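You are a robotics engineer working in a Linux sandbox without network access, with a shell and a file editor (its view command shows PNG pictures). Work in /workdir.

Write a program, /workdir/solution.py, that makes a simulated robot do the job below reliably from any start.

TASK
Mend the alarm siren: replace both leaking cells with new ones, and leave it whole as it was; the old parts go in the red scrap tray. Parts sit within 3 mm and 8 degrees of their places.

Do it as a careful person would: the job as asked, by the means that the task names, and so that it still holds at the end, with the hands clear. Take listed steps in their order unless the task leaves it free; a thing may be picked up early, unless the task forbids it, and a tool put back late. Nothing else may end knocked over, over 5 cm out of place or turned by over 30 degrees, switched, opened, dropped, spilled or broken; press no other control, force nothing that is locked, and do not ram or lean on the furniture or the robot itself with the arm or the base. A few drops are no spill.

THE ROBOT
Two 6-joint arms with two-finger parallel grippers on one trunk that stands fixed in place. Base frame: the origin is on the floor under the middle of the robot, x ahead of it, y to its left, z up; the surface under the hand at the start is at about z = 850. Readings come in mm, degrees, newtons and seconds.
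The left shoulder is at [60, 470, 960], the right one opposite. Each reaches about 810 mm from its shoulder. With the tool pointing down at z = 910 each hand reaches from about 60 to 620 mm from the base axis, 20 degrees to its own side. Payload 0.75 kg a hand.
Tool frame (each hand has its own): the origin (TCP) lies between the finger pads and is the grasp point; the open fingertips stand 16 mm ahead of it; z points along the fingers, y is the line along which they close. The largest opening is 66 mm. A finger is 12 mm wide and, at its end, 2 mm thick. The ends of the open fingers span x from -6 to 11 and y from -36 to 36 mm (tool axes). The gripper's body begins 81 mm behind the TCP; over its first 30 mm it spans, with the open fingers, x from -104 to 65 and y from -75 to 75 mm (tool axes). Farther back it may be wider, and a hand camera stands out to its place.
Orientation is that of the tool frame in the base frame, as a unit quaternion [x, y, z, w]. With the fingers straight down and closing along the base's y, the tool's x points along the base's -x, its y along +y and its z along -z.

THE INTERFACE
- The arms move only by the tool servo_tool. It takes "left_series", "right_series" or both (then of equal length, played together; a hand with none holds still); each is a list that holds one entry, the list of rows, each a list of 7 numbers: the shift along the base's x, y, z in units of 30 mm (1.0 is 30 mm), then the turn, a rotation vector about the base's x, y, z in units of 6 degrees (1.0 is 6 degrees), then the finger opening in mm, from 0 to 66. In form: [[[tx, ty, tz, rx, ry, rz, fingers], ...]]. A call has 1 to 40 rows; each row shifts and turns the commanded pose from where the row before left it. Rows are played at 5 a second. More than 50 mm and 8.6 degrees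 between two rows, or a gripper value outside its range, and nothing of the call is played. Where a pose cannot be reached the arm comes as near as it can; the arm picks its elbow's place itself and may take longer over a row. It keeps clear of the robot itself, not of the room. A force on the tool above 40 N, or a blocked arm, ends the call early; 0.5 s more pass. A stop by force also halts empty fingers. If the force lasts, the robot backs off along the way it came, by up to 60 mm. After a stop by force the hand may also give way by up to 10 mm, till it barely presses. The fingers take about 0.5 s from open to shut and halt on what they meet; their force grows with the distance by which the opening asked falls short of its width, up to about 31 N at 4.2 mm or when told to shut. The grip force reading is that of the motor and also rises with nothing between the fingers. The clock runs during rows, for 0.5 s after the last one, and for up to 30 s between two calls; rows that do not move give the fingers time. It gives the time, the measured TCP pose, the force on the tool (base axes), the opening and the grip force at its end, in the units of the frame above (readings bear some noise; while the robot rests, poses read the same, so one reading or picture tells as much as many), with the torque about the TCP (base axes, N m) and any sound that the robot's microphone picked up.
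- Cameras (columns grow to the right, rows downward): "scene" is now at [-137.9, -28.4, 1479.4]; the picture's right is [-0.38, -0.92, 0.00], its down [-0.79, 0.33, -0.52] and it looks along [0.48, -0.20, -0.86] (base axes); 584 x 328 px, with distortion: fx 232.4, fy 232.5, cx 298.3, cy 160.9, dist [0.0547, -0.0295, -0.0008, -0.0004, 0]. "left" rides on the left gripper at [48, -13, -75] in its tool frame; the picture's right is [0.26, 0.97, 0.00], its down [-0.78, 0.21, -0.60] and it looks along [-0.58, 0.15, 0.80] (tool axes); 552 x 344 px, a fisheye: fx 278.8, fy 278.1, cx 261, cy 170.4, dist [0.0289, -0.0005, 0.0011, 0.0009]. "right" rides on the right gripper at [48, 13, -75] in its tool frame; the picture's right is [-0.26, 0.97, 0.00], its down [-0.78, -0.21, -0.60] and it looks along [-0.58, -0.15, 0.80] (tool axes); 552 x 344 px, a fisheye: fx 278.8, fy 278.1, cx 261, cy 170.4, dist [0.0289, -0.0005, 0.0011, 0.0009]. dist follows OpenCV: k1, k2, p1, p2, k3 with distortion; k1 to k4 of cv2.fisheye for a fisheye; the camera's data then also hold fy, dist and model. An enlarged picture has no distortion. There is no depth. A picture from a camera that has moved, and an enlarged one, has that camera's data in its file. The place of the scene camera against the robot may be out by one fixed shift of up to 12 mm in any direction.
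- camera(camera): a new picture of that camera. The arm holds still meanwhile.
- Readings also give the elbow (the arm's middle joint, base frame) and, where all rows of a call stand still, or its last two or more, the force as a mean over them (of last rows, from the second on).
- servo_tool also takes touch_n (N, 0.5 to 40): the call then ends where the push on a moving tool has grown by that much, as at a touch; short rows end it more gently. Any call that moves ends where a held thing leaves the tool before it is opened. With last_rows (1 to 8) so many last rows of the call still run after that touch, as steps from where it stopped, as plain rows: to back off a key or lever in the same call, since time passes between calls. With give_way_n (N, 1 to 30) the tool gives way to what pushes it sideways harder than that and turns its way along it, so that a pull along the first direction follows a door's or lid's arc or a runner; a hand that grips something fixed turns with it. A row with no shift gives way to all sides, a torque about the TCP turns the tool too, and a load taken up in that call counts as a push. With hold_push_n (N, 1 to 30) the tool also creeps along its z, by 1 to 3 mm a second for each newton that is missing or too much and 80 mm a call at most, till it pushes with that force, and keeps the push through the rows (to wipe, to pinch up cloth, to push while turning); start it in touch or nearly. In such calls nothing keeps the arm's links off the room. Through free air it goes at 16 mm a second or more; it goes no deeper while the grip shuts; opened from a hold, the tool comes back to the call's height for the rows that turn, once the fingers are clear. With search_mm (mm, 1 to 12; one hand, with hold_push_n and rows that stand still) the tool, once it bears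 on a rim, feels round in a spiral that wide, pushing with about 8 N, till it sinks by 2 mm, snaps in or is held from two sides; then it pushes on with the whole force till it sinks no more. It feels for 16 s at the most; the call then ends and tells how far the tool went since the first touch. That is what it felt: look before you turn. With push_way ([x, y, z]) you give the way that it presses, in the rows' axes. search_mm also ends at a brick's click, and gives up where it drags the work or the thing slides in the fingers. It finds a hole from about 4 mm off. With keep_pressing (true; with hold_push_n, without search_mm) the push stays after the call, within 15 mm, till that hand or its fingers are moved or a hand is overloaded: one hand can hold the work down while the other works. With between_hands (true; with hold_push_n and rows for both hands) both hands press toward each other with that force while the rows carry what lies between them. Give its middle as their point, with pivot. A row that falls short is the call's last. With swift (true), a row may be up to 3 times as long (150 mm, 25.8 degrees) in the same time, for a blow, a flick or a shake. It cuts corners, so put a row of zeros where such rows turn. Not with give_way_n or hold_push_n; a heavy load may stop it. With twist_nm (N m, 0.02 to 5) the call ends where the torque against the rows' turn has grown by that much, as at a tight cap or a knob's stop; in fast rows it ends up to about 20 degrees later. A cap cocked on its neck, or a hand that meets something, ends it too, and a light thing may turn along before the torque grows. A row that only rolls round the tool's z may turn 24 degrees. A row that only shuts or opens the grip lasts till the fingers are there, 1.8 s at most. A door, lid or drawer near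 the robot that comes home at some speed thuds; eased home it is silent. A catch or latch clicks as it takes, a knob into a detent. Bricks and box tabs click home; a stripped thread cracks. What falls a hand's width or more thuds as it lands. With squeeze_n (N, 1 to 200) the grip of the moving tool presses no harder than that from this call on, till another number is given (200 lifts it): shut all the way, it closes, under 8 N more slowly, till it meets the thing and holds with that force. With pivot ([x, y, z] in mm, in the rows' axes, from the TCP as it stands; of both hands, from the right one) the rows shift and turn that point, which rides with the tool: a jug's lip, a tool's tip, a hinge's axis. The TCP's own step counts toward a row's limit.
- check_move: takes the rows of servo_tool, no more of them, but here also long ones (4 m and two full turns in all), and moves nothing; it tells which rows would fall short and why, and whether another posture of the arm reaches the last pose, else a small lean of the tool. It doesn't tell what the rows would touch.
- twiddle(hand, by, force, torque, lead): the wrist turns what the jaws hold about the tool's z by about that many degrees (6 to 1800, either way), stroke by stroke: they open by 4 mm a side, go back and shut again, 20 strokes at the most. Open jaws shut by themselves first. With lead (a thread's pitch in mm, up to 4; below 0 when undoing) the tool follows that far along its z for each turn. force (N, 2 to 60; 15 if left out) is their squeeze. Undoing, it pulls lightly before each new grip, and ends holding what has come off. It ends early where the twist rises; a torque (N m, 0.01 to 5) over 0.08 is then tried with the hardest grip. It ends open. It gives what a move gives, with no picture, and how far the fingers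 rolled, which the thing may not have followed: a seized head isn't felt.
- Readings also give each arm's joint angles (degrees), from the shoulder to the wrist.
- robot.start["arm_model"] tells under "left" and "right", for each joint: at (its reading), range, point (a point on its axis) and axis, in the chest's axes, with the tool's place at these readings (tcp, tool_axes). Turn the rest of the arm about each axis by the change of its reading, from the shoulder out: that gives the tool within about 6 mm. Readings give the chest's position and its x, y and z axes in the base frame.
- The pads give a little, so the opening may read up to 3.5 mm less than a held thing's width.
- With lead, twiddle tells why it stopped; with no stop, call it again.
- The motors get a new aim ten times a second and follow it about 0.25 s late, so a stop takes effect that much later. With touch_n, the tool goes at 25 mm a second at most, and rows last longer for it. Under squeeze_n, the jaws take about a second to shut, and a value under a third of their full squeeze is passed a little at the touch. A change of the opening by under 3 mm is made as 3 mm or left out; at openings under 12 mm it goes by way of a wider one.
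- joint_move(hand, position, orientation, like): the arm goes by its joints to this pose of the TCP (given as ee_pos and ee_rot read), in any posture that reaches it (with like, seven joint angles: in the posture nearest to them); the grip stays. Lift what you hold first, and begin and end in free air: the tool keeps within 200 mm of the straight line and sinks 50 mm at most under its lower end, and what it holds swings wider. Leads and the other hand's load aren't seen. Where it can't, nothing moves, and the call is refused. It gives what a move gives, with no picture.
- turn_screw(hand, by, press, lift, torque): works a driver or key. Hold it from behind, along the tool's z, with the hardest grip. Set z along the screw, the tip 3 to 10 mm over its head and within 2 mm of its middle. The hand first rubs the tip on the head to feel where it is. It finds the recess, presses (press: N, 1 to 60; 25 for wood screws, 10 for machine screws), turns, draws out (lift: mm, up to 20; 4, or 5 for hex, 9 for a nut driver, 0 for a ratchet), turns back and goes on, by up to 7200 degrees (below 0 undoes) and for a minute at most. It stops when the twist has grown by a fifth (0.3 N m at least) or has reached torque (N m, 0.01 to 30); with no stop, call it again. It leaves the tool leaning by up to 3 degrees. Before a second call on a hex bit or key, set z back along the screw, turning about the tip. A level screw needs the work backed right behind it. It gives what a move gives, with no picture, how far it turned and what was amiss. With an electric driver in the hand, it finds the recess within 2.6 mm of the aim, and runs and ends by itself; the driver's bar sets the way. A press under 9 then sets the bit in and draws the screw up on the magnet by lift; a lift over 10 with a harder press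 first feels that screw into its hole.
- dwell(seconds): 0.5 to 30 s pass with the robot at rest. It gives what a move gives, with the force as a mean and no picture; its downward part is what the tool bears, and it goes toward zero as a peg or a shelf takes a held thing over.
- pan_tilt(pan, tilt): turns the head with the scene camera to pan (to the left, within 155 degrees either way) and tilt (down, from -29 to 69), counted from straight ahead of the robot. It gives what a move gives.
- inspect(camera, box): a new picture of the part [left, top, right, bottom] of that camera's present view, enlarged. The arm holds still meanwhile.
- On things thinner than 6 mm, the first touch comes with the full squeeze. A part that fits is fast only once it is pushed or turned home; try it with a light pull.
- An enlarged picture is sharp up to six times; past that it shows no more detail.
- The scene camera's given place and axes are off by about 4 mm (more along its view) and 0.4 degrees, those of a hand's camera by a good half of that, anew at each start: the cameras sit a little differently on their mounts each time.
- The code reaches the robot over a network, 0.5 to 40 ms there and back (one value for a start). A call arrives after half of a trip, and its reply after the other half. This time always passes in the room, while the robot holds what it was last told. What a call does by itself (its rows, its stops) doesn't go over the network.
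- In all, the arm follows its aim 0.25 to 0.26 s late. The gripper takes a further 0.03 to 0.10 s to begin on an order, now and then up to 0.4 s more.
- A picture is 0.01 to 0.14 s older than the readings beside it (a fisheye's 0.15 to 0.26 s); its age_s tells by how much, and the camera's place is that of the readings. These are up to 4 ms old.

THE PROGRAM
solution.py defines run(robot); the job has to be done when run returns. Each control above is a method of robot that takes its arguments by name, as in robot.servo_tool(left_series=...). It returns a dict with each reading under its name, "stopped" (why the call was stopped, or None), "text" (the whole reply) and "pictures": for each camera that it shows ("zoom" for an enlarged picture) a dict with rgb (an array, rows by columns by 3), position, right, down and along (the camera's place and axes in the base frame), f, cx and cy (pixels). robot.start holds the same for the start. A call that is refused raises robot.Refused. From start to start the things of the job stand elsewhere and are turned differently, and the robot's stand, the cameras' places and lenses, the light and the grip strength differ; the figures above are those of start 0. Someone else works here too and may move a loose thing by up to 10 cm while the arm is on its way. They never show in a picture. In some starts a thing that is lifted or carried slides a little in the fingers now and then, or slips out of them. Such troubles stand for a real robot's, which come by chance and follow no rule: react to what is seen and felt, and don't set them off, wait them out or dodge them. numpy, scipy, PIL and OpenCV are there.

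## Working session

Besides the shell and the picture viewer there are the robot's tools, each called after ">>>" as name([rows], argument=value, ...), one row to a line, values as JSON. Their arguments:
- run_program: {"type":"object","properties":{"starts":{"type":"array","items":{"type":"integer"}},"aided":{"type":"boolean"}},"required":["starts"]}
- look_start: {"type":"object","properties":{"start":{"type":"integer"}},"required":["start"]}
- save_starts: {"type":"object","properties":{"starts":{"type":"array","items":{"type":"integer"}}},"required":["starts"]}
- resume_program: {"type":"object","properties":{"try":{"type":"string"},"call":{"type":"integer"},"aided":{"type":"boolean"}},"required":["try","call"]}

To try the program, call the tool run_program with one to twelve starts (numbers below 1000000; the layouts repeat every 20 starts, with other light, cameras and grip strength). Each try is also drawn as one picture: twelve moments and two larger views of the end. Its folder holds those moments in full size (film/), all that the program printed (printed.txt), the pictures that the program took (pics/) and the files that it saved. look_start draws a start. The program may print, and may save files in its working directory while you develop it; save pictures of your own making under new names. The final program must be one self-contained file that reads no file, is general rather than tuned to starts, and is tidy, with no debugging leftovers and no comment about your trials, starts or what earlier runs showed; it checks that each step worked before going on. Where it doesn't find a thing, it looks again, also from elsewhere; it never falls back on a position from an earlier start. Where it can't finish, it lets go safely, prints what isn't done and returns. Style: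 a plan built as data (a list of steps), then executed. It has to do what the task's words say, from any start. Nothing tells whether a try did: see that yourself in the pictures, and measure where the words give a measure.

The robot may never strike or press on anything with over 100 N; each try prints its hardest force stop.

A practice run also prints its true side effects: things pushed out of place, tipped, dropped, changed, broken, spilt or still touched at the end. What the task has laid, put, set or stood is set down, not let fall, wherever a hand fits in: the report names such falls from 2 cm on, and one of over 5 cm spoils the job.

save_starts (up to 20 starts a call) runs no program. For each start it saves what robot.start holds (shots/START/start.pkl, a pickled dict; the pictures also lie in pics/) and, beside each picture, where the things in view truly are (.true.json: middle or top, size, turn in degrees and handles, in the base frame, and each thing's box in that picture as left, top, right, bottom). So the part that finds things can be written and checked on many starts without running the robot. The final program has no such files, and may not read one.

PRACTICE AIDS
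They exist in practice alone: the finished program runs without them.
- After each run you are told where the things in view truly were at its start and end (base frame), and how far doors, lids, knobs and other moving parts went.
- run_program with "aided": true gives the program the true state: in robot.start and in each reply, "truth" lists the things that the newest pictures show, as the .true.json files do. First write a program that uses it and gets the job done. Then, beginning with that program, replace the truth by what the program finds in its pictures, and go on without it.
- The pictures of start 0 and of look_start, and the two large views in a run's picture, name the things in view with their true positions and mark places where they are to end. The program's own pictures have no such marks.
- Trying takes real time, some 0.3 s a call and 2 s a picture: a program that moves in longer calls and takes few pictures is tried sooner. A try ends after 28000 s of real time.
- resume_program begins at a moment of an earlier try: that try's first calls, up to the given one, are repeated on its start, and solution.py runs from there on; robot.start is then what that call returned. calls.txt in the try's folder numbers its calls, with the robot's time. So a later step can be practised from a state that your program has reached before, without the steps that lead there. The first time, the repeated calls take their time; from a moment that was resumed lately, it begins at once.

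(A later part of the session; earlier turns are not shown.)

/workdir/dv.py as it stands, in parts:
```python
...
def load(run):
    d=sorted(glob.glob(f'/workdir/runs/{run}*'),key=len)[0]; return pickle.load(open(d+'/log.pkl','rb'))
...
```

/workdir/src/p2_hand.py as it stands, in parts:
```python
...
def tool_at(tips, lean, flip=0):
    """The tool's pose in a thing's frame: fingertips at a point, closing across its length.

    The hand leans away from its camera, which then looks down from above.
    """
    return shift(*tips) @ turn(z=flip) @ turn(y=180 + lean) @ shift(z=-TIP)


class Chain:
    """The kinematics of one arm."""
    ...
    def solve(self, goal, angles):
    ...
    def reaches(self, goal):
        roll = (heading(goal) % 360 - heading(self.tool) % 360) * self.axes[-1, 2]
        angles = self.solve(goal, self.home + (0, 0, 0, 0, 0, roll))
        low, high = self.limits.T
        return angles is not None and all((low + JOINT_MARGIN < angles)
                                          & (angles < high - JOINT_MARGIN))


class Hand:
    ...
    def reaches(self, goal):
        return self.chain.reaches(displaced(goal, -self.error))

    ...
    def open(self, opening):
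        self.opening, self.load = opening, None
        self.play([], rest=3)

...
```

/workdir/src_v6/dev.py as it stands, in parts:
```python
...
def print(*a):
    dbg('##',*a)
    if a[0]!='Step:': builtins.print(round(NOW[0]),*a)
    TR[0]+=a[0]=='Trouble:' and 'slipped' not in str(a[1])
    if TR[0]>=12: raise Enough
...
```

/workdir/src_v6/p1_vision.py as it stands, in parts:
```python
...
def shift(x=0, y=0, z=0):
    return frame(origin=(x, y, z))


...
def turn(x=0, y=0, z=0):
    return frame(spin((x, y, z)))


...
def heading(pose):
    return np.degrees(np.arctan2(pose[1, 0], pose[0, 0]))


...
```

View /tmp/m.png

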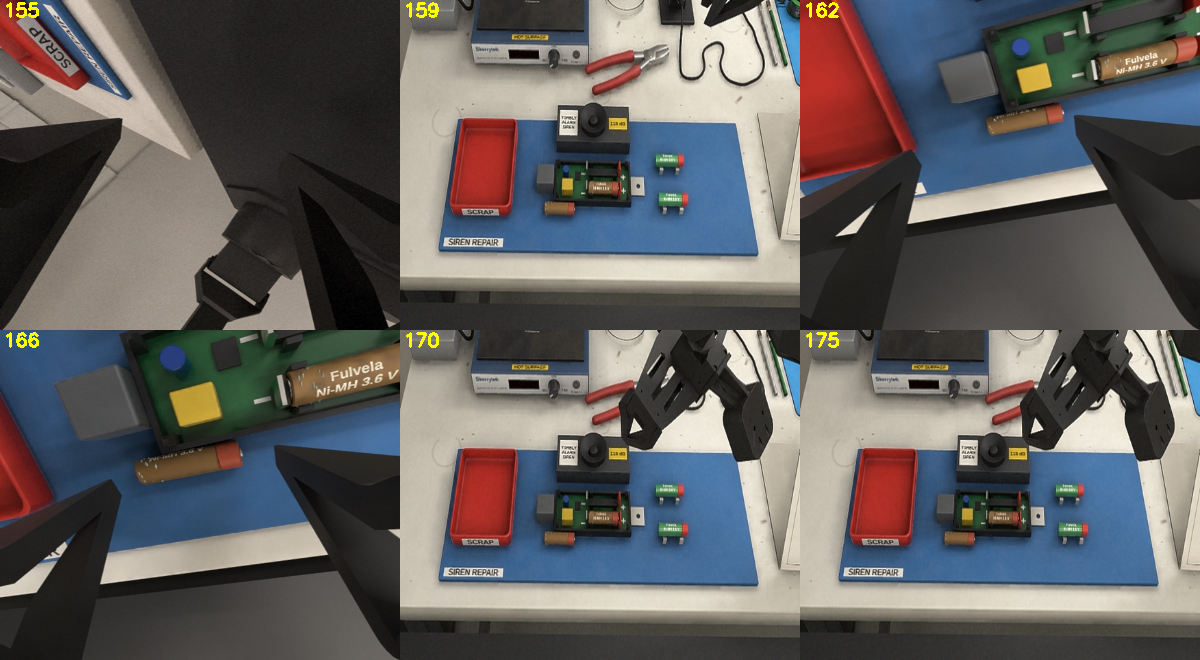

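```bash
cd /workdir && cat > w14.py <<'EOF'
import pickle,glob,json
src=''.join(open(f'/workdir/src/{n}.py').read() for n in ('p1_vision','p2_hand','p3_job')); exec(src)
np.set_printoptions(precision=0,suppress=True,linewidth=200)
st=pickle.load(open(sorted(glob.glob('shots/*/start.pkl'))[0],'rb'))
for side in ('left','right'):
    c=Chain(st,side); print(side,'home',c.home,'limits',c.limits.tolist(),'tool heading',heading(c.tool))
    cell=shift(281,25,865)@turn(z=-91)
    for lean,flip in ((20,-90),(-20,90)):
        g=cell@tool_at((0,-2,-3.5),lean,flip); roll=(heading(g)%360-heading(c.tool)%360)*c.axes[-1,2]
        print('  ',lean,flip,'heading',round(heading(g)%360),c.reaches(g),c.solve(g,c.home+(0,0,0,0,0,roll)))
for n in (155,162,166):
    d=json.load(open(f'runs/025_start6027/pics/{n}_zoom.json')); print(n,d['position'],d['along'])
EOF
python w14.py
```

```text
left home [60. 16. 68.  0. 98. 60.] limits [[-175.0, 175.0], [-104.0, 70.0], [2.0, 178.0], [-175.0, 175.0], [-105.0, 126.0], [-175.0, 175.0]] tool heading 179.79388797186238
   20 -90 heading 359 False [ 72.  29.  87. -22.  59. 261.]
   -20 90 heading 179 True [ 72.  29.  87. -22.  59.  81.]
right home [ 39.   1.  80.  -0. 101.  39.] limits [[-175.0, 175.0], [-104.0, 70.0], [2.0, 178.0], [-175.0, 175.0], [-105.0, 126.0], [-175.0, 175.0]] tool heading -179.91152794260216
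   20 -90 heading 359 True [ 74.  38.  70. -21.  68. -98.]
   -20 90 heading 179 True [ 74.  38.  70. -21.  68.  82.]
155 [13.6, 49.1, 939.4] [0.4077, 0.887, -0.217]
162 [304.0, 21.8, 1044.9] [-0.3171, 0.1061, -0.9424]
166 [298.3, -0.6, 988.0] [-0.2754, 0.1518, -0.9493]
```

>>> resume_program(try="025_start6027", call=113)

```text
start 6027: the program ran to its end; ended at 165 s after 23 calls; force stops 0; side effects: none; picture: runs/027_start6027/film.png
truly, at the start (base frame, mm): new green cell middle [292.0, -165.0, 870.0], turned -90.0 degrees; new green cell middle [348.0, -165.0, 870.0], turned -90.0 degrees; siren cover middle [317.0, -30.0, 887.0], turned -90.0 degrees; red scrap tray top [337.0, 155.0, 862.0], turned -90.0 degrees; alarm siren base middle [317.0, -27.0, 870.0], turned -90.0 degrees; red scrap tray middle [337.0, 155.0, 869.0], turned -90.0 degrees; narrow blue kit board middle [325.0, -40.0, 858.0], turned -90.0 degrees; pliers middle [513.0, -109.0, 858.0], turned -70.0 degrees; preheater dial middle [511.0, 44.0, 874.0], turned to 0.0 degrees (shut 0.0, open 240.0); preheater power key middle [520.0, 0.0, 876.0], slid to -0.0 (shut 0.0, open 2.0); iron cord middle [576.0, -304.0, 856.0]; board preheater middle [600.0, 90.0, 875.0], turned -90.0 degrees; soldering iron middle [701.0, -215.0, 891.0], turned -90.0 degrees; siren leaflet middle [339.0, -554.0, 983.0], turned -92.0 degrees; glass dish middle [670.0, -105.0, 857.0], turned -90.0 degrees; flux brush middle [598.0, -402.0, 854.0], turned 2.0 degrees
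truly, at the end (base frame, mm): new green cell middle [292.0, -165.0, 870.0], turned -90.0 degrees; new green cell middle [348.0, -165.0, 870.0], turned -90.0 degrees; siren cover middle [395.0, -32.0, 875.0], turned -91.0 degrees; leaking cell middle [303.0, -49.0, 875.0], turned -91.0 degrees; leaking cell middle [281.0, 25.0, 865.0], turned -91.0 degrees; red scrap tray top [337.0, 155.0, 862.0], turned -90.0 degrees; red scrap tray middle [337.0, 155.0, 869.0], turned -90.0 degrees; narrow blue kit board middle [325.0, -40.0, 858.0], turned -90.0 degrees; alarm siren base middle [317.0, -28.0, 870.0], turned -91.0 degrees; pliers middle [513.0, -109.0, 858.0], turned -70.0 degrees; preheater power key middle [520.0, 0.0, 876.0], slid to -0.0 (shut 0.0, open 2.0); preheater dial middle [511.0, 44.0, 874.0], turned to 0.0 degrees (shut 0.0, open 240.0); board preheater middle [600.0, 90.0, 875.0], turned -90.0 degrees; iron cord middle [576.0, -304.0, 856.0]; preheater plug middle [690.0, 297.0, 901.0], turned -90.0 degrees; preheater cord middle [667.0, 231.0, 872.0]
truly, parts that move: preheater dial turns from 0 (shut) to 240 (open) degrees: 0 at the start, 0 to 0 on the way, 0 at the end; preheater power key slides from 0 (shut) to 2 (open) mm: -0 at the start, -0 to -0 on the way, -0 at the end
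161 Trouble: the right arm cannot reach that far
161 Trouble: the right arm cannot reach that far
161 Trouble: the right arm cannot reach that far
161 Trouble: the right arm cannot reach that far
161 Trouble: the right arm cannot reach that far
161 Trouble: the right arm cannot reach that far
161 Trouble: the right arm cannot reach that far
161 Trouble: the right arm cannot reach that far
161 Not done: scrap the first leaking cell; scrap the second leaking cell; fit the rear new cell; fit the front new cell; put the cover on
```

```bash
cd /workdir && ls && wc -l src/*.py && cat src/p1_vision.py
```

```text
a1.py
a2.py
a3.py
a4.py
a5.py
a6.py
a7.py
a8.py
a9.py
ana.py
arm.py
dv.py
ed.py
eng.py
exp.py
exp2lib.py
explib.py
final_025.py
kin.py
mk.sh
mont.py
pics
pr.py
pr2.py
rep.py
runs
shots
solution.py
src
src_v0
src_v1
src_v2
src_v3
src_v4
src_v5
src_v6
start0
t1.py
t2.py
t3.py
t4.py
t5.py
t6.py
t7.py
t8.py
t9.py
tr.py
u1.py
u10.py
u11.py
u12.py
u13.py
u2.py
u3.py
u4.py
u5.py
u6.py
u7.py
u8.py
u9.py
w1.py
w10.py
w11.py
w12.py
w13.py
w14.py
w2.py
w3.py
w4.py
w5.py
w6.py
w7.py
w8.py
w9.py
   82 src/dev.py
  443 src/p1_vision.py
  233 src/p2_hand.py
  633 src/p3_job.py
   81 src/x1.py
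 1472 total
"""Mend the alarm siren: cover off, leaking cells into the tray, new cells in, cover on.

Lengths are in mm, angles in degrees, forces in newtons; poses are 4 x 4 matrices.
The siren's frame has its origin under the middle of the case, x toward the
mounting tab and z up. The cover shares that frame while it is on. A cell's
frame lies in its middle, with x toward its red end.
"""
import copy
import itertools
from collections import namedtuple

import cv2
import numpy as np
from scipy.spatial.transform import Rotation


class Trouble(Exception):
    """A step did not go as it should; it is begun again with a fresh look."""


# ---------------------------------------------------------------- geometry

def frame(axes=np.eye(3), origin=(0, 0, 0)):
    pose = np.eye(4)
    pose[:3, :3], pose[:3, 3] = axes, origin
    return pose


def shift(x=0, y=0, z=0):
    return frame(origin=(x, y, z))


def spin(vector):
    return Rotation.from_rotvec(vector, degrees=True).as_matrix()


def turn(x=0, y=0, z=0):
    return frame(spin((x, y, z)))


def inverse(pose):
    return frame(pose[:3, :3].T, -pose[:3, :3].T @ pose[:3, 3])


def apply(pose, points):
    return np.asarray(points, float) @ pose[:3, :3].T + pose[:3, 3]


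def squared(columns):
    """The rotation matrix nearest to three roughly square axes."""
    u, _, v = np.linalg.svd(np.transpose(columns))
    return u @ v


def difference(a, b):
    """The shift and the rotation vector that take pose b to pose a."""
    rotation = Rotation.from_matrix(a[:3, :3] @ b[:3, :3].T)
    return np.r_[a[:3, 3] - b[:3, 3], rotation.as_rotvec(degrees=True)]


def displaced(pose, by):
    return frame(spin(by[3:]) @ pose[:3, :3], pose[:3, 3] + by[:3])


def apart(a, b):
    """Distance and angle between two poses."""
    return np.linalg.norm(difference(a, b).reshape(2, 3), axis=1)


def heading(pose):
    return np.degrees(np.arctan2(pose[1, 0], pose[0, 0]))


def between(a, b, share):
    """A tool pose on the way from a to b; the wrist rolls through the middle of its range."""
    roll = np.array([0, 0, 0, 0, 0, heading(b) % 360 - heading(a) % 360])
    return displaced(displaced(a, difference(displaced(b, -roll), a) * share), roll * share)


def levelled(pose):
    return shift(*pose[:3, 3]) @ turn(z=heading(pose))


def unpitched(pose, point):
    """A pose turned about one of its points until its x axis is level."""
    roll = np.degrees(np.arctan2(pose[2, 1], pose[2, 2]))
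    return levelled(pose @ shift(*point)) @ turn(x=roll) @ inverse(shift(*point))


def corners(bounds, margin=0):
    ends = np.reshape(bounds, (3, 2)) + (-margin, margin)
    return np.array(np.meshgrid(*ends)).reshape(3, -1).T


# ---------------------------------------------------------------- pictures

LIGHT, DARK, YELLOW, RED, GREEN, BLUE, UNBLUE, BROWN = range(8)


def balanced(rgb):
    """A picture without its colour cast, which the blue of the board gives away."""
    casts = -np.diff(np.log(rgb + 12)) - (-0.40, -0.35)
    board = (abs(casts) < 0.12).all(-1)
    warm, lime = np.median(casts[board], 0) if board.mean() > 0.02 else (0, 0)
    return rgb * np.exp([-warm, 0, lime], dtype=np.float32)


def contrasts(rgb):
    """Per colour name, a measure that is higher inside a patch of that colour than around it."""
    r, g, b = np.moveaxis(np.log(rgb + 12), -1, 0)
    light = (r + g + b) / 3
    return np.stack([light, -light - abs(r - b), np.minimum(r, g) - b, r - np.maximum(g, b),
                     g - np.maximum(r, b), b - r, r - b, -np.hypot(r - g - 0.27, g - b - 0.32)], -1)


def colour_masks(rgb):
    """Per colour name, which pixels have it; lightness is judged against the blue board."""
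    r, g, b = np.moveaxis(np.log(rgb + 12), -1, 0)
    light, warm, lime = (r + g + b) / 3, r - g, g - b
    blue = (b - r > 0.4) & (lime < -0.08)
    board = np.percentile(light[blue], 70) if blue.mean() > 0.01 else np.median(light)
    grey = (abs(warm) < 0.16) & (abs(lime) < 0.18)
    return [grey & (light > min(board + 0.15, 5.4)),
            ~blue & (light < board - 0.15) & (abs(warm) < 0.25) & (abs(lime) < 0.3),
            (lime > 0.5) & (warm > -0.1) & (warm < 0.45),
            (warm > 0.45) & (lime < 0.4),
            (warm < -0.12) & (lime > 0.03),
            blue, ~blue,
            (warm > 0.08) & (warm < 0.42) & (lime > 0.12) & (lime < 0.5)]


class View:
    """An enlarged picture and the pose of its camera."""

    def __init__(self, picture):
        self.focal, self.centre = picture["f"], np.array([picture["cx"], picture["cy"]])
        axes = squared([picture["right"], picture["down"], picture["along"]])
        self.pose = frame(axes, picture["position"])
        self.rgb = balanced(cv2.GaussianBlur(picture["rgb"].astype(np.float32), (0, 0), 0.8))
        self.masks = colour_masks(self.rgb)
        self.clear = (self.rgb.max(-1) > 1).astype(np.float32)
        self.clear = cv2.erode(self.clear, np.ones((7, 7)), borderValue=0)

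    def project(self, pose, points):
        seen = apply(inverse(self.pose) @ pose, points)
        return seen[..., :2] / np.maximum(seen[..., 2:], 1) * self.focal + self.centre

    def hide(self, pose, points):
        """Leave out the part of the picture that a convex body covers."""
        hull = cv2.convexHull(np.round(self.project(pose, points)).astype(np.int32))
        cv2.fillConvexPoly(self.clear, hull, 0)

    def eye(self, pose):
        return apply(inverse(pose), self.pose[:3, 3])


def sample(image, pixels):
    pixels = np.atleast_3d(pixels.T).T.astype(np.float32)
    return cv2.remap(image, pixels[..., 0], pixels[..., 1], cv2.INTER_LINEAR)


# ---------------------------------------------------------------- edge models
# An edge point is a row: place (3), tangent (3), outward direction (3), colour inside it.

def line(a, b, outward, colour, trim=0.8, step=1.5):
    a, b = np.array(a, float), np.array(b, float)
    length = np.linalg.norm(b - a)
    along = np.linspace(trim, length - trim, max(2, int((length - 2 * trim) / step) + 1))
    tangent = (b - a) / length
    return np.array([[*(a + s * tangent), *tangent, *outward, colour] for s in along])


def rectangle(x0, x1, y0, y1, z, colour, **spacing):
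    return np.vstack([line((x0, y0, z), (x1, y0, z), (0, -1, 0), colour, **spacing),
                      line((x0, y1, z), (x1, y1, z), (0, 1, 0), colour, **spacing),
                      line((x0, y0, z), (x0, y1, z), (-1, 0, 0), colour, **spacing),
                      line((x1, y0, z), (x1, y1, z), (1, 0, 0), colour, **spacing)])


def circle(x, y, z, radius, colour):
    angles = np.linspace(0, 2 * np.pi, 16, endpoint=False)
    return np.array([[x + radius * c, y + radius * s, z, -s, c, 0, c, s, 0, colour]
                     for c, s in zip(np.cos(angles), np.sin(angles))])


def silhouette(bounds, eye, colour, **spacing):
    """The edges of a box at which a face that is seen meets one that is not."""
    ends, axes, edges = np.reshape(bounds, (3, 2)).astype(float), np.eye(3), []
    for i, j, k in ((0, 1, 2), (1, 2, 0), (2, 0, 1)):
        for side_i, side_j in ((-1, -1), (-1, 1), (1, -1), (1, 1)):
            outward = side_i * axes[i] + side_j * axes[j]
            a = np.where(outward > 0, ends[:, 1], ends[:, 0])
            b = np.where(axes[k] > 0, ends[:, 1], a)
            if side_i * (eye - a)[i] * side_j * (eye - a)[j] < 0 and b[k] - a[k] > 2.5:
                edges.append(line(a, b, outward, colour, **spacing))
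    return np.vstack(edges)


def unhidden(edges, eye, boxes):
    points = edges[:, :3]
    rays = np.where(abs(eye - points) < 1e-6, 1e-6, eye - points)
    keep = np.ones(len(edges), bool)
    for bounds in boxes:
        low, high = np.reshape(bounds, (3, 2)).T
        a, b = (low + 0.3 - points) / rays, (high - 0.3 - points) / rays
        near, far = np.minimum(a, b).max(1), np.maximum(a, b).min(1)
        keep &= (near >= far) | (far <= 0)
    return edges[keep]


def match_edges(view, pose, edges, reach, width=3):
    """Where each model point's edge is in the picture, sought along its normal."""
    points, rows = edges[:, :3], np.arange(len(edges))
    pixels = view.project(pose, points)
    tangent = view.project(pose, points + 0.1 * edges[:, 3:6]) - pixels
    outward = view.project(pose, points + 0.1 * edges[:, 6:9]) - pixels
    normal = tangent[:, ::-1] * (1, -1) / (np.linalg.norm(tangent, axis=1)[:, None] + 1e-9)
    normal *= np.where((normal * outward).sum(1) < 0, -1, 1)[:, None]
    offsets = np.arange(-reach - width - 1, reach + width + 2)
    ladder = pixels[:, None] + offsets[:, None] * normal[:, None]
    colours = sample(view.rgb, ladder)
    profile = contrasts(colours)[rows, :, edges[:, 9].astype(int)]
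    middle = np.arange(width, len(offsets) - width)
    steps = sum(profile[:, middle - k] - profile[:, middle + k] for k in range(1, width + 1))
    steps *= (sample(view.clear, ladder)[:, middle] > 0.99) / width
    peaks = (steps[:, 1:-1] >= steps[:, :-2]) & (steps[:, 1:-1] > steps[:, 2:])
    merit = peaks * steps[:, 1:-1] * np.exp(-0.5 * (offsets[middle[1:-1]] / reach) ** 2)
    at = merit.argmax(1) + width + 1
    outside = colours[rows, at + width][:, None]
    swing = colours[rows, at - width][:, None] - outside
    across = colours[rows[:, None], at[:, None] + np.arange(1 - width, width)] - outside
    share = np.clip((across * swing).sum(-1) / ((swing ** 2).sum(-1) + 1e-6), 0, 1)
    found = pixels + (offsets[at] - width + 0.5 + share.sum(1))[:, None] * normal
    visible = sample(view.clear, pixels[:, None])[:, 0] > 0.99
    matched = visible & (steps[rows, at - width] > 0.12) & (merit.max(1) > 0)
    return found, normal, matched, visible


# A fitted pose, and the share of the visible edge points that agree with it.
Fit = namedtuple("Fit", "pose agreement")


def fit(view, guess, model, spread, reaches):
    """Fit an edge model to a picture; spread is how far the pose may stray from the guess."""
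    prior, change = np.diag(1 / np.square(spread, dtype=float)), np.zeros(6)

    def posed(by):
        return guess @ frame(spin(by[3:]), by[:3])

    def misses(by):
        return ((view.project(posed(by), edges[:, :3]) - found) * normal).sum(1)

    for reach in reaches:
        edges = model(view.eye(posed(change)))
        found, normal, matched, visible = match_edges(view, posed(change), edges, reach)
        for k in range(6):
            miss = misses(change)
            slope = np.stack([(misses(change + d) - miss) * 1e3 for d in np.eye(6) / 1e3], 1)
            scale = max(0.5 * reach * 0.7 ** k, 0.6)
            weighted = slope.T * matched / (1 + (miss / scale) ** 2) ** 2 / (2 * scale) ** 2
            change -= np.linalg.solve(weighted @ slope + prior, weighted @ miss + prior @ change)
    agreeing = matched & (abs(misses(change)) < 1.5)
    return Fit(posed(change), agreeing.sum() / max(visible.sum(), 0.35 * len(edges)))


def likeness(view, pose, shape):
    """How well the picture's colours agree with a shape at a pose, from -1 to 1."""
    score = 0
    for colour, weight, points in shape.patches:
        signs = (2.0 * view.masks[colour] - 1).astype(np.float32) * view.clear
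        score += weight * sample(signs, view.project(pose, points)[:, None]).mean()
    return score / sum(abs(weight) for _, weight, _ in shape.patches)


def search(view, shape, middle, span, swing=180, count=1, cell=2.0):
    """The places around a level pose where a shape's colours show best, with their scores."""
    rim = int(max(np.linalg.norm(p[:, :2], axis=1).max() for _, _, p in shape.patches) / cell) + 1
    nx, ny = (int(s / cell) for s in span)
    x, y = np.meshgrid(np.arange(-nx - rim, nx + rim + 1), np.arange(-ny - rim, ny + rim + 1))
    plans = []
    for colour, weight, points in shape.patches:
        signs = (2.0 * view.masks[colour] - 1).astype(np.float32) * view.clear
        plane = np.stack([x * cell, y * cell, np.full(x.shape, points[0, 2])], -1)
        plan = sample(cv2.blur(signs, (3, 3)), view.project(middle, plane))
        plans.append(cv2.blur(plan, (2, 2)) * np.float32(weight / len(points)))
    angles = np.arange(-swing, swing + 1, 5)
    scores = np.zeros((len(angles), 2 * ny + 1, 2 * nx + 1), np.float32)
    for score, angle in zip(scores, angles):
        for plan, (_, _, points) in zip(plans, shape.patches):
            for i, j in np.round(apply(turn(z=angle), points)[:, :2] / cell).astype(int) + rim:
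                score += plan[j:j + 2 * ny + 1, i:i + 2 * nx + 1]
    scores /= sum(abs(weight) for _, weight, _ in shape.patches)
    places = []
    for _ in range(count):
        k, j, i = np.unravel_index(scores.argmax(), scores.shape)
        pose = middle @ shift((i - nx) * cell, (j - ny) * cell) @ turn(z=angles[k])
        places.append((scores[k, j, i], pose))
        near = apply(inverse(pose) @ middle, np.stack([x, y, 0 * x], -1) * cell)[rim:-rim, rim:-rim]
        scores[:, (abs(near[..., :2]) < 1.5 * np.array(shape.bounds[1:4:2])).all(-1)] = -1
    return places


# ---------------------------------------------------------------- the things

# A kind of thing: its box, its origin's height when it lies on the board, its patches of
# colour, its edges as a function of the eye's place, and how it is taken.
Shape = namedtuple("Shape", "name bounds rest patches edges grip", defaults=[None])
# The fingertips' place, the opening to come with, the gap when held, the room it needs,
# and the leans and turns that the hand may take.
Grip = namedtuple("Grip", "tips opening width room stances",
                  defaults=[list(itertools.product((20, 26, 8), (0, 180)))])


def patch(colour, weight, xs, ys, z):
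    return colour, weight, np.array([(x, y, z) for x in xs for y in ys], float)


def cover_edges(eye):
    edges = np.vstack([rectangle(-60, -28, -20, 20, 34, LIGHT),
                       rectangle(28, 60, -9, 9, 34, YELLOW)])
    return unhidden(edges, eye, [(-23, 23, -14, 14, 34, 46)])


def base_edges(eye):
    walls = [(-65, 65, -29, -26, 0, 12), (-65, 65, 26, 29, 0, 12), (-65, 65, -29, 29, 0, 2),
             (-65, -62, -29, 29, 0, 12), (62, 65, -29, 29, 0, 12)]
    block, relay = (-95, -65, -14, 14, 0, 24), (-51.7, -34.3, -18, -2.2, 5.75, 18.2)
    rim = np.vstack([silhouette((-65, 65, -29, 29, 0, 12), eye, UNBLUE, step=2.7),
                     silhouette((65, 89, -13, 13, 0, 3), eye, UNBLUE),
                     silhouette(block, eye, UNBLUE)])
    joins = (abs(abs(rim[:, 0]) - 67) < 5) & (abs(rim[:, 1]) < 16)
    edges = [rim[~joins], circle(79, 0, 3, 3.3, BLUE), silhouette(relay, eye, YELLOW)]
    for y, mark in ((-14, -9.7), (14, 10.3)):
        edges += [rectangle(-19.6, -12.7, y - 1.05, y + 1.05, 5.75, LIGHT),
                  rectangle(49.3, 56.7, mark - 0.9, mark + 0.9, 5.75, LIGHT),
                  rectangle(52.1, 53.9, mark - 3.7, mark + 3.7, 5.75, LIGHT)]
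        walls.append((-11, 47, y - 7, y + 7, 6, 24))
    return unhidden(np.vstack(edges), eye, walls + [block, relay])


def tray_edges(eye):
    """The tray's rim, but for a side whose sloping wall shows below it."""
    rim = rectangle(-50, 50, -65, 65, 22, RED, trim=10, step=2.5)
    return rim[((eye - rim[:, :3]) * rim[:, 6:9]).sum(1) < 0.4 * eye[2]]


def cell_edges(colour, radius, minus=-25, band=14, plus=24):
    def edges(eye):
        facing = np.arctan2(eye[2], eye[1])
        half = np.arccos(radius / max(np.hypot(eye[1], eye[2]), radius + 1))
        parts = []
        for angle in (facing - half, facing + half):
            outward = np.array([0, np.cos(angle), np.sin(angle)])
            for a, b, inside in ((minus, band, colour), (band, plus, RED)):
                parts.append(line(radius * outward + (a, 0, 0), radius * outward + (b, 0, 0),
                                  outward, inside, step=1.2))
        for x, way, inside in ((minus, -1, colour), (band, -1, RED), (plus, 1, RED)):
            far_side = x != band and way * (eye[0] - x) > 0
            for angle in facing + np.pi * far_side + np.linspace(-1, 1, 13):
                c, s = np.cos(angle), np.sin(angle)
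                outward = (0, c, s) if far_side else (way, 0, 0)
                parts.append([[x, radius * c, radius * s, 0, -s, c, *outward, inside]])
        return np.vstack(parts)
    return edges


def cell_shape(name, colour, radius):
    return Shape(name, (-25, 25, -7, 7, -7, 7), 7,
                 [patch(colour, 3, range(-21, 12, 4), (-4, 0, 4), 3),
                  patch(RED, 1.5, (17, 21), (-3, 3), 3),
                  patch(colour, -0.7, range(-20, 21, 10), (-12, 12), 3),
                  patch(colour, -0.3, (-31,), (-3, 3), 3)],
                 cell_edges(colour, radius), Grip((0, 0, -3.5), 24, 13, (35, 27)))


COVER = Shape("cover", (-65, 65, -29, 29, 12, 46), -12,
              [patch(YELLOW, 2, range(32, 57, 6), (-6, 0, 6), 34),
               patch(LIGHT, 1, (-57, -44, -31), (-17, -8, 8, 17), 34),
               patch(DARK, 1, range(-55, 56, 22), (-24.5, 24.5), 34),
               patch(DARK, 0.7, (32, 44, 56), (-14, 14), 34),
               patch(DARK, 0.3, (-15, 0, 15), (-10, 10), 34)],
              cover_edges, Grip((-5, 0, 17), 66, 57, (72, 46)))
BASE = Shape("open siren", (-95, 89, -29, 29, 0, 24), 0,
             [patch(YELLOW, 2, (-48, -43, -38), (-15, -10, -5), 18),
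              patch(UNBLUE, 1, (72, 85), (-9, -3, 3, 9), 3),
              patch(GREEN, 0.5, (-57, -26, 58), (-20, 0, 20), 6),
              patch(DARK, 0.7, (-90, -80, -70), (-9, 0, 9), 22),
              patch(UNBLUE, 1, range(-60, 61, 20), (-26, 26), 10),
              patch(BLUE, 0.7, (-85, 80), (-26, 26), 0)], base_edges)
TRAY = Shape("tray", (-50, 50, -65, 65, 0, 22), 0,
             [patch(RED, 2, range(-44, 45, 22), range(-58, 59, 29), 18),
              patch(RED, -1, (-58, 58), range(-50, 51, 25), 18),
              patch(RED, -1, range(-40, 41, 20), (-74, 74), 18)], tray_edges)
BOARD = Shape("kit board", (-260, 260, -95, 95, -8, 0), 0,
              [patch(BLUE, 2, range(-245, 246, 35), (-82, -40, 0, 40, 82), 0),
               patch(BLUE, -1, range(-240, 241, 40), (-110, 110), 0),
               patch(BLUE, -0.5, (-275, 275), range(-80, 81, 40), 0)],
              lambda eye: silhouette((-260, 260, -95, 95, -8, 0), eye, BLUE, step=6))
OLD_CELL = cell_shape("leaking cell", BROWN, 7.3)
NEW_CELL = cell_shape("new cell", GREEN, 7.1)


def refine(view, shape, guess, doubt, flat=False):
    """Fit a thing from a guess that is good to about doubt mm; flat keeps height and tilt."""
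    spread = doubt * np.array([1, 1, 1, 0.5, 0.5, 0.5])
    if flat:
        spread[2:5] = 0.01
    if shape.name.endswith("cell"):
        spread[3] = 0.01
    widest = np.clip(1.3 * doubt * view.focal / np.linalg.norm(view.eye(guess)), 5, 26)
    return fit(view, guess, shape.edges, spread, np.geomspace(widest, 3, 5).round().astype(int))


def refine_best(view, shape, guesses):
    """The best fit from several rough guesses."""
    fits = []
    for guess in guesses:
        fits.append(refine(view, shape, guess, 13))
        if fits[-1].agreement > 0.85:
            break
    return max(fits, key=lambda found: found.agreement)


def tumbled(view, shape, guess):
    """Poses that look like the guess, for a loose thing that may lie tipped or on top of others."""
    face = shift(z=shape.patches[0][2][0, 2])
    eye = view.eye(guess @ face)
    tilts = [(0, 0), (0, 18), (0, -18)] + [(25, 0), (-25, 0)] * (shape is COVER)
    return [guess @ face @ shift(*eye * height / eye[2]) @ turn(*tilt) @ inverse(face)
            for height, tilt in itertools.product((0, 14, -12, 28), tilts)]


def sight(view, shape, expected, span=0, flat=False, least=0.6):
    """The pose of a thing that is expected at a place; with span, it is sought that far around."""
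    if span:
        guess = search(view, shape, levelled(expected), (span, span), 20)[0][1]
        nearby = [guess, expected, guess @ shift(x=10), guess @ shift(x=-10)]
        found = refine_best(view, shape, tumbled(view, shape, guess) if shape.grip else nearby)
    else:
        found = refine(view, shape, expected, 5, flat)
    if found.agreement < least:
        raise Trouble(f"the {shape.name} is not where it was")
    return found.pose
```

```bash
cd /workdir && cat src/p2_hand.py
```

```text
# ---------------------------------------------------------------- the hands

JOINTS = [0, 1, 3, 4, 5, 6]                                # of the seven read, those that turn
FRICTION = np.array([0.3, 0.65, 0.4, 0.12, 0.08, 0.25])    # a joint trails its aim by this
LEAST_STEP = np.array([0.05, 0.06, 0.06, 0.15, 0.15, 0.3])
STIFFNESS = np.array([50, 190, 250, 35, 70, 15])           # N m per radian
JOINT_MARGIN = np.array([5, 5, 30, 5, 5, 5])
TIP = 16                                                   # the fingertips, ahead of the TCP
HAND_BOX = [100, 0, 420, 320]                              # the part of a hand's view to enlarge


def finger_edges(opening):
    edges = []
    for side in (-1, 1):
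        y = side * opening / 2
        edges += [line((-5, y, TIP), (5, y, TIP), (0, -side, 1), DARK, 0.6, 0.6),
                  line((-5, y, TIP), (-9, y + side * 1.13, TIP - 12), (-1, -side, 0), DARK, 0.6),
                  line((5, y + side * 1.73, TIP), (7.4, y + side * 7.1, TIP - 12),
                       (1, side, 1), DARK, 0.6)]
    return np.vstack(edges)


def finger_hull(opening, side):
    return [(x * (5.5 + widening * back), side * (opening / 2 + y + slope * back), TIP + 0.6 - back)
            for back in (0, 65) for x in (-1, 1)
            for y, slope, widening in ((-0.4, 0.094, 0.34), (2.3, 0.45, 0.21))]


def tool_at(tips, lean, flip=0):
    """The tool's pose in a thing's frame: fingertips at a point, closing across its length.

    The hand leans away from its camera, which then looks down from above.
    """
    return shift(*tips) @ turn(z=flip) @ turn(y=180 + lean) @ shift(z=-TIP)


class Chain:
    """The kinematics of one arm."""

    def __init__(self, start, side):
        model = start["arm_model"][side]
        self.home, self.points, self.axes, self.limits = (
            np.array(model[key], float)[JOINTS] for key in ("at", "point", "axis", "range"))
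        self.axes /= np.linalg.norm(self.axes, axis=1, keepdims=True)
        self.chest = shift(*start["chest position"])
        self.tool = frame(squared(model["tool_axes"]), model["tcp"])
        self.shoulder = apply(self.chest, self.points[1])

    def forward(self, angles):
        """The tool's pose and its rates of change with each joint."""
        pose, axes, points = self.chest, [], []
        for rotation, axis, point in zip(spin(self.axes * (angles - self.home)[:, None]),
                                         self.axes, self.points):
            axes.append(pose[:3, :3] @ axis)
            points.append(apply(pose, point))
            pose = pose @ frame(rotation, point - rotation @ point)
        pose = pose @ self.tool
        return pose, np.hstack([np.radians(np.cross(axes, pose[:3, 3] - points)), axes]).T

    def solve(self, goal, angles):
        for _ in range(20):
            pose, rates = self.forward(angles)
            miss = difference(goal, pose)
            if abs(miss).max() < 1e-3:
                return angles
            step = np.linalg.solve(rates.T @ rates + 1e-3 * np.eye(6), rates.T @ miss)
            angles = angles + step * min(1, 20 / abs(step).max())
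        return None

    def reaches(self, goal):
        roll = (heading(goal) % 360 - heading(self.tool) % 360) * self.axes[-1, 2]
        angles = self.solve(goal, self.home + (0, 0, 0, 0, 0, roll))
        low, high = self.limits.T
        return angles is not None and all((low + JOINT_MARGIN < angles)
                                          & (angles < high - JOINT_MARGIN))


class Hand:
    """One arm with its gripper and camera.

    The soft joints trail their aims, so each aim is set ahead by the friction and by a sag
    that is learnt on the way. The pose read from the motors is off too; it is corrected
    whenever the camera sees a thing of known place.
    """

    def __init__(self, robot, side):
        self.robot, self.side, self.chain = robot, side, Chain(robot.start, side)
        self.note(robot.start)
        self.sent, self.aim, self.sag = self.read, self.angles, np.zeros(6)
        self.error, self.mount = np.zeros(6), None
        self.opening, self.width, self.heard, self.blocked = 66, 0, "", False
        self.load = self.load_pose = self.source = None

    def note(self, reply):
        axes = Rotation.from_quat(reply[self.side + "_ee_rot"]).as_matrix()
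        self.read = frame(axes, reply[self.side + "_ee_pos"])
        self.gap = reply[self.side + "_finger_gap"]
        self.upthrust = reply.get(self.side + "_mean force", reply[self.side + "_wrist_force"])[2]
        angles = np.array(reply[self.side + "_joint angles"])[JOINTS]
        refined = self.chain.solve(self.read, angles)
        self.angles = angles if refined is None else refined

    @property
    def pose(self):
        return displaced(self.read, self.error)

    @property
    def held(self):
        return self.pose @ self.load_pose

    def reaches(self, goal):
        return self.chain.reaches(displaced(goal, -self.error))

    def play(self, aims, rest=2):
        """Send the joints through a list of aims and let them come to rest."""
        rows = []
        for aim in aims:
            pose = self.chain.forward(aim)[0]
            count = int(max(apart(pose, self.sent) / (48, 8.4))) + 1
            step = difference(pose, self.sent) / np.repeat((30, 6), 3) / count
            rows += [[*step, self.opening]] * count
            self.sent = pose
        rows += [[0] * 6 + [self.opening]] * rest
        for first in range(0, len(rows), 40):
            reply = self.robot.servo_tool(**{self.side + "_series": [rows[first:first + 40]]})
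            self.note(reply)
            self.heard += " ".join(row for row in reply["text"].splitlines() if "heard" in row)
            if reply["stopped"]:
                self.sent, self.aim = self.read, self.angles
                raise Trouble(f"the {self.side} arm was stopped: {reply['stopped']}")
        if self.load and self.gap < self.width - 3:
            raise Trouble(f"the {self.load.name} slipped out of the {self.side} hand")

    def move(self, goal, pace=25, push=None):
        """Go straight to a pose; with push, bear up or down there with about that force."""
        goal = displaced(goal, -self.error)
        count = int(max(apart(between(self.read, goal, 0.5), self.read) * 2 / (pace, 7))) + 1
        angles = reached = before = self.angles
        sense, aim, aims = np.zeros(6), self.aim, []
        for share in np.arange(1, count + 1) / count:
            angles = self.chain.solve(between(self.read, goal, share), angles)
            if angles is None:
                raise Trouble(f"the {self.side} arm cannot reach that far")
            going = abs(angles - reached) > LEAST_STEP
            sense = np.where(going, np.sign(angles - reached), sense)
            reached = np.where(going, angles, reached)
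            aim = np.where(going, angles + self.sag + sense * FRICTION, aim)
            aims.append(aim)
        self.aim = aim
        torques = np.degrees(self.chain.forward(angles)[1][2]) * (push or 0) / 1000
        self.play(np.array(aims) + np.degrees(torques / STIFFNESS))
        self.blocked = self.read[2, 3] > goal[2, 3] + 2 and self.upthrust > 4.5
        if push is None and not self.blocked:
            rate = np.where(abs(self.angles - before) > 3, 1, 0.5) * abs(sense)
            self.sag += rate * (aim - self.angles - sense * FRICTION - self.sag)

    def travel(self, goal, leg=70):
        """Move through free air in legs, which keeps the hand near the straight line."""
        start = self.pose
        count = int(apart(start, goal)[0] / leg) + 1
        for share in np.arange(1, count + 1) / count:
            self.move(between(start, goal, share), pace=15)

    def settle(self, goal, within=1.0):
        """Move to a pose in free air and correct until the hand is that near."""
        for _ in range(6):
            miss = difference(goal, self.pose)
            if np.linalg.norm(miss * (1, 1, 0.5, 0.6, 0.6, 0.6)) < within:
                break
            self.move(goal)
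            if self.blocked:
                break

    def lower(self, goals):
        """Go down through a list of poses, but stop on anything in the way."""
        for goal in goals:
            self.move(goal, pace=6)
            if self.blocked:
                self.relax()
                return

    def relax(self):
        """Stop bearing on whatever the hand touches."""
        self.aim = self.angles + self.sag
        self.play([self.aim])

    def rise(self, height):
        """Go straight up until the TCP is at least that high."""
        if self.pose[2, 3] < height - 3:
            self.move(shift(z=height - self.pose[2, 3]) @ self.pose, pace=12)

    def open(self, opening):
        self.opening, self.load = opening, None
        self.play([], rest=3)

    def shut(self, width, name):
        self.open(0)
        self.width = self.gap
        if abs(self.gap - width) > 2.5:
            raise Trouble(f"the {self.side} hand did not get hold of the {name}")

    def look(self):
        view = View(self.robot.inspect(camera=self.side, box=HAND_BOX)["pictures"]["zoom"])
        if self.mount is not None:
            view.pose = self.pose @ self.mount
            for side in (-1, 1):
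                view.hide(self.pose, finger_hull(self.gap, side))
        return view

    def calibrate(self):
        """Find the camera's true place on the gripper from where it sees the fingertips."""
        mounts = []
        for opening in (56, 40, 24, 48, 32, 64):
            self.open(opening)
            view, edges = self.look(), finger_edges(self.gap)
            fits = [fit(view, self.read @ shift(x, y), lambda eye: edges,
                        np.repeat((10, 0.01), 3), (26, 18, 12, 8, 5, 3))
                    for x, y in ((3, 0), (8, 0), (-2, 0), (3, 5), (3, -5))]
            tool, agreement = max(fits, key=lambda found: found.agreement)
            mount = inverse(tool) @ view.pose
            if agreement > 0.75:
                for other in mounts:
                    if apart(mount, other)[0] < 1:
                        self.mount = displaced(other, difference(mount, other) / 2)
                        return
                mounts.append(mount)
        raise Trouble(f"the {self.side} camera does not show the fingertips clearly")

    def anchor(self, seen, known):
        """Correct the hand's pose so that a thing just seen comes to lie where it is known."""
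        self.error = difference(known @ inverse(seen) @ self.pose, self.read)
```

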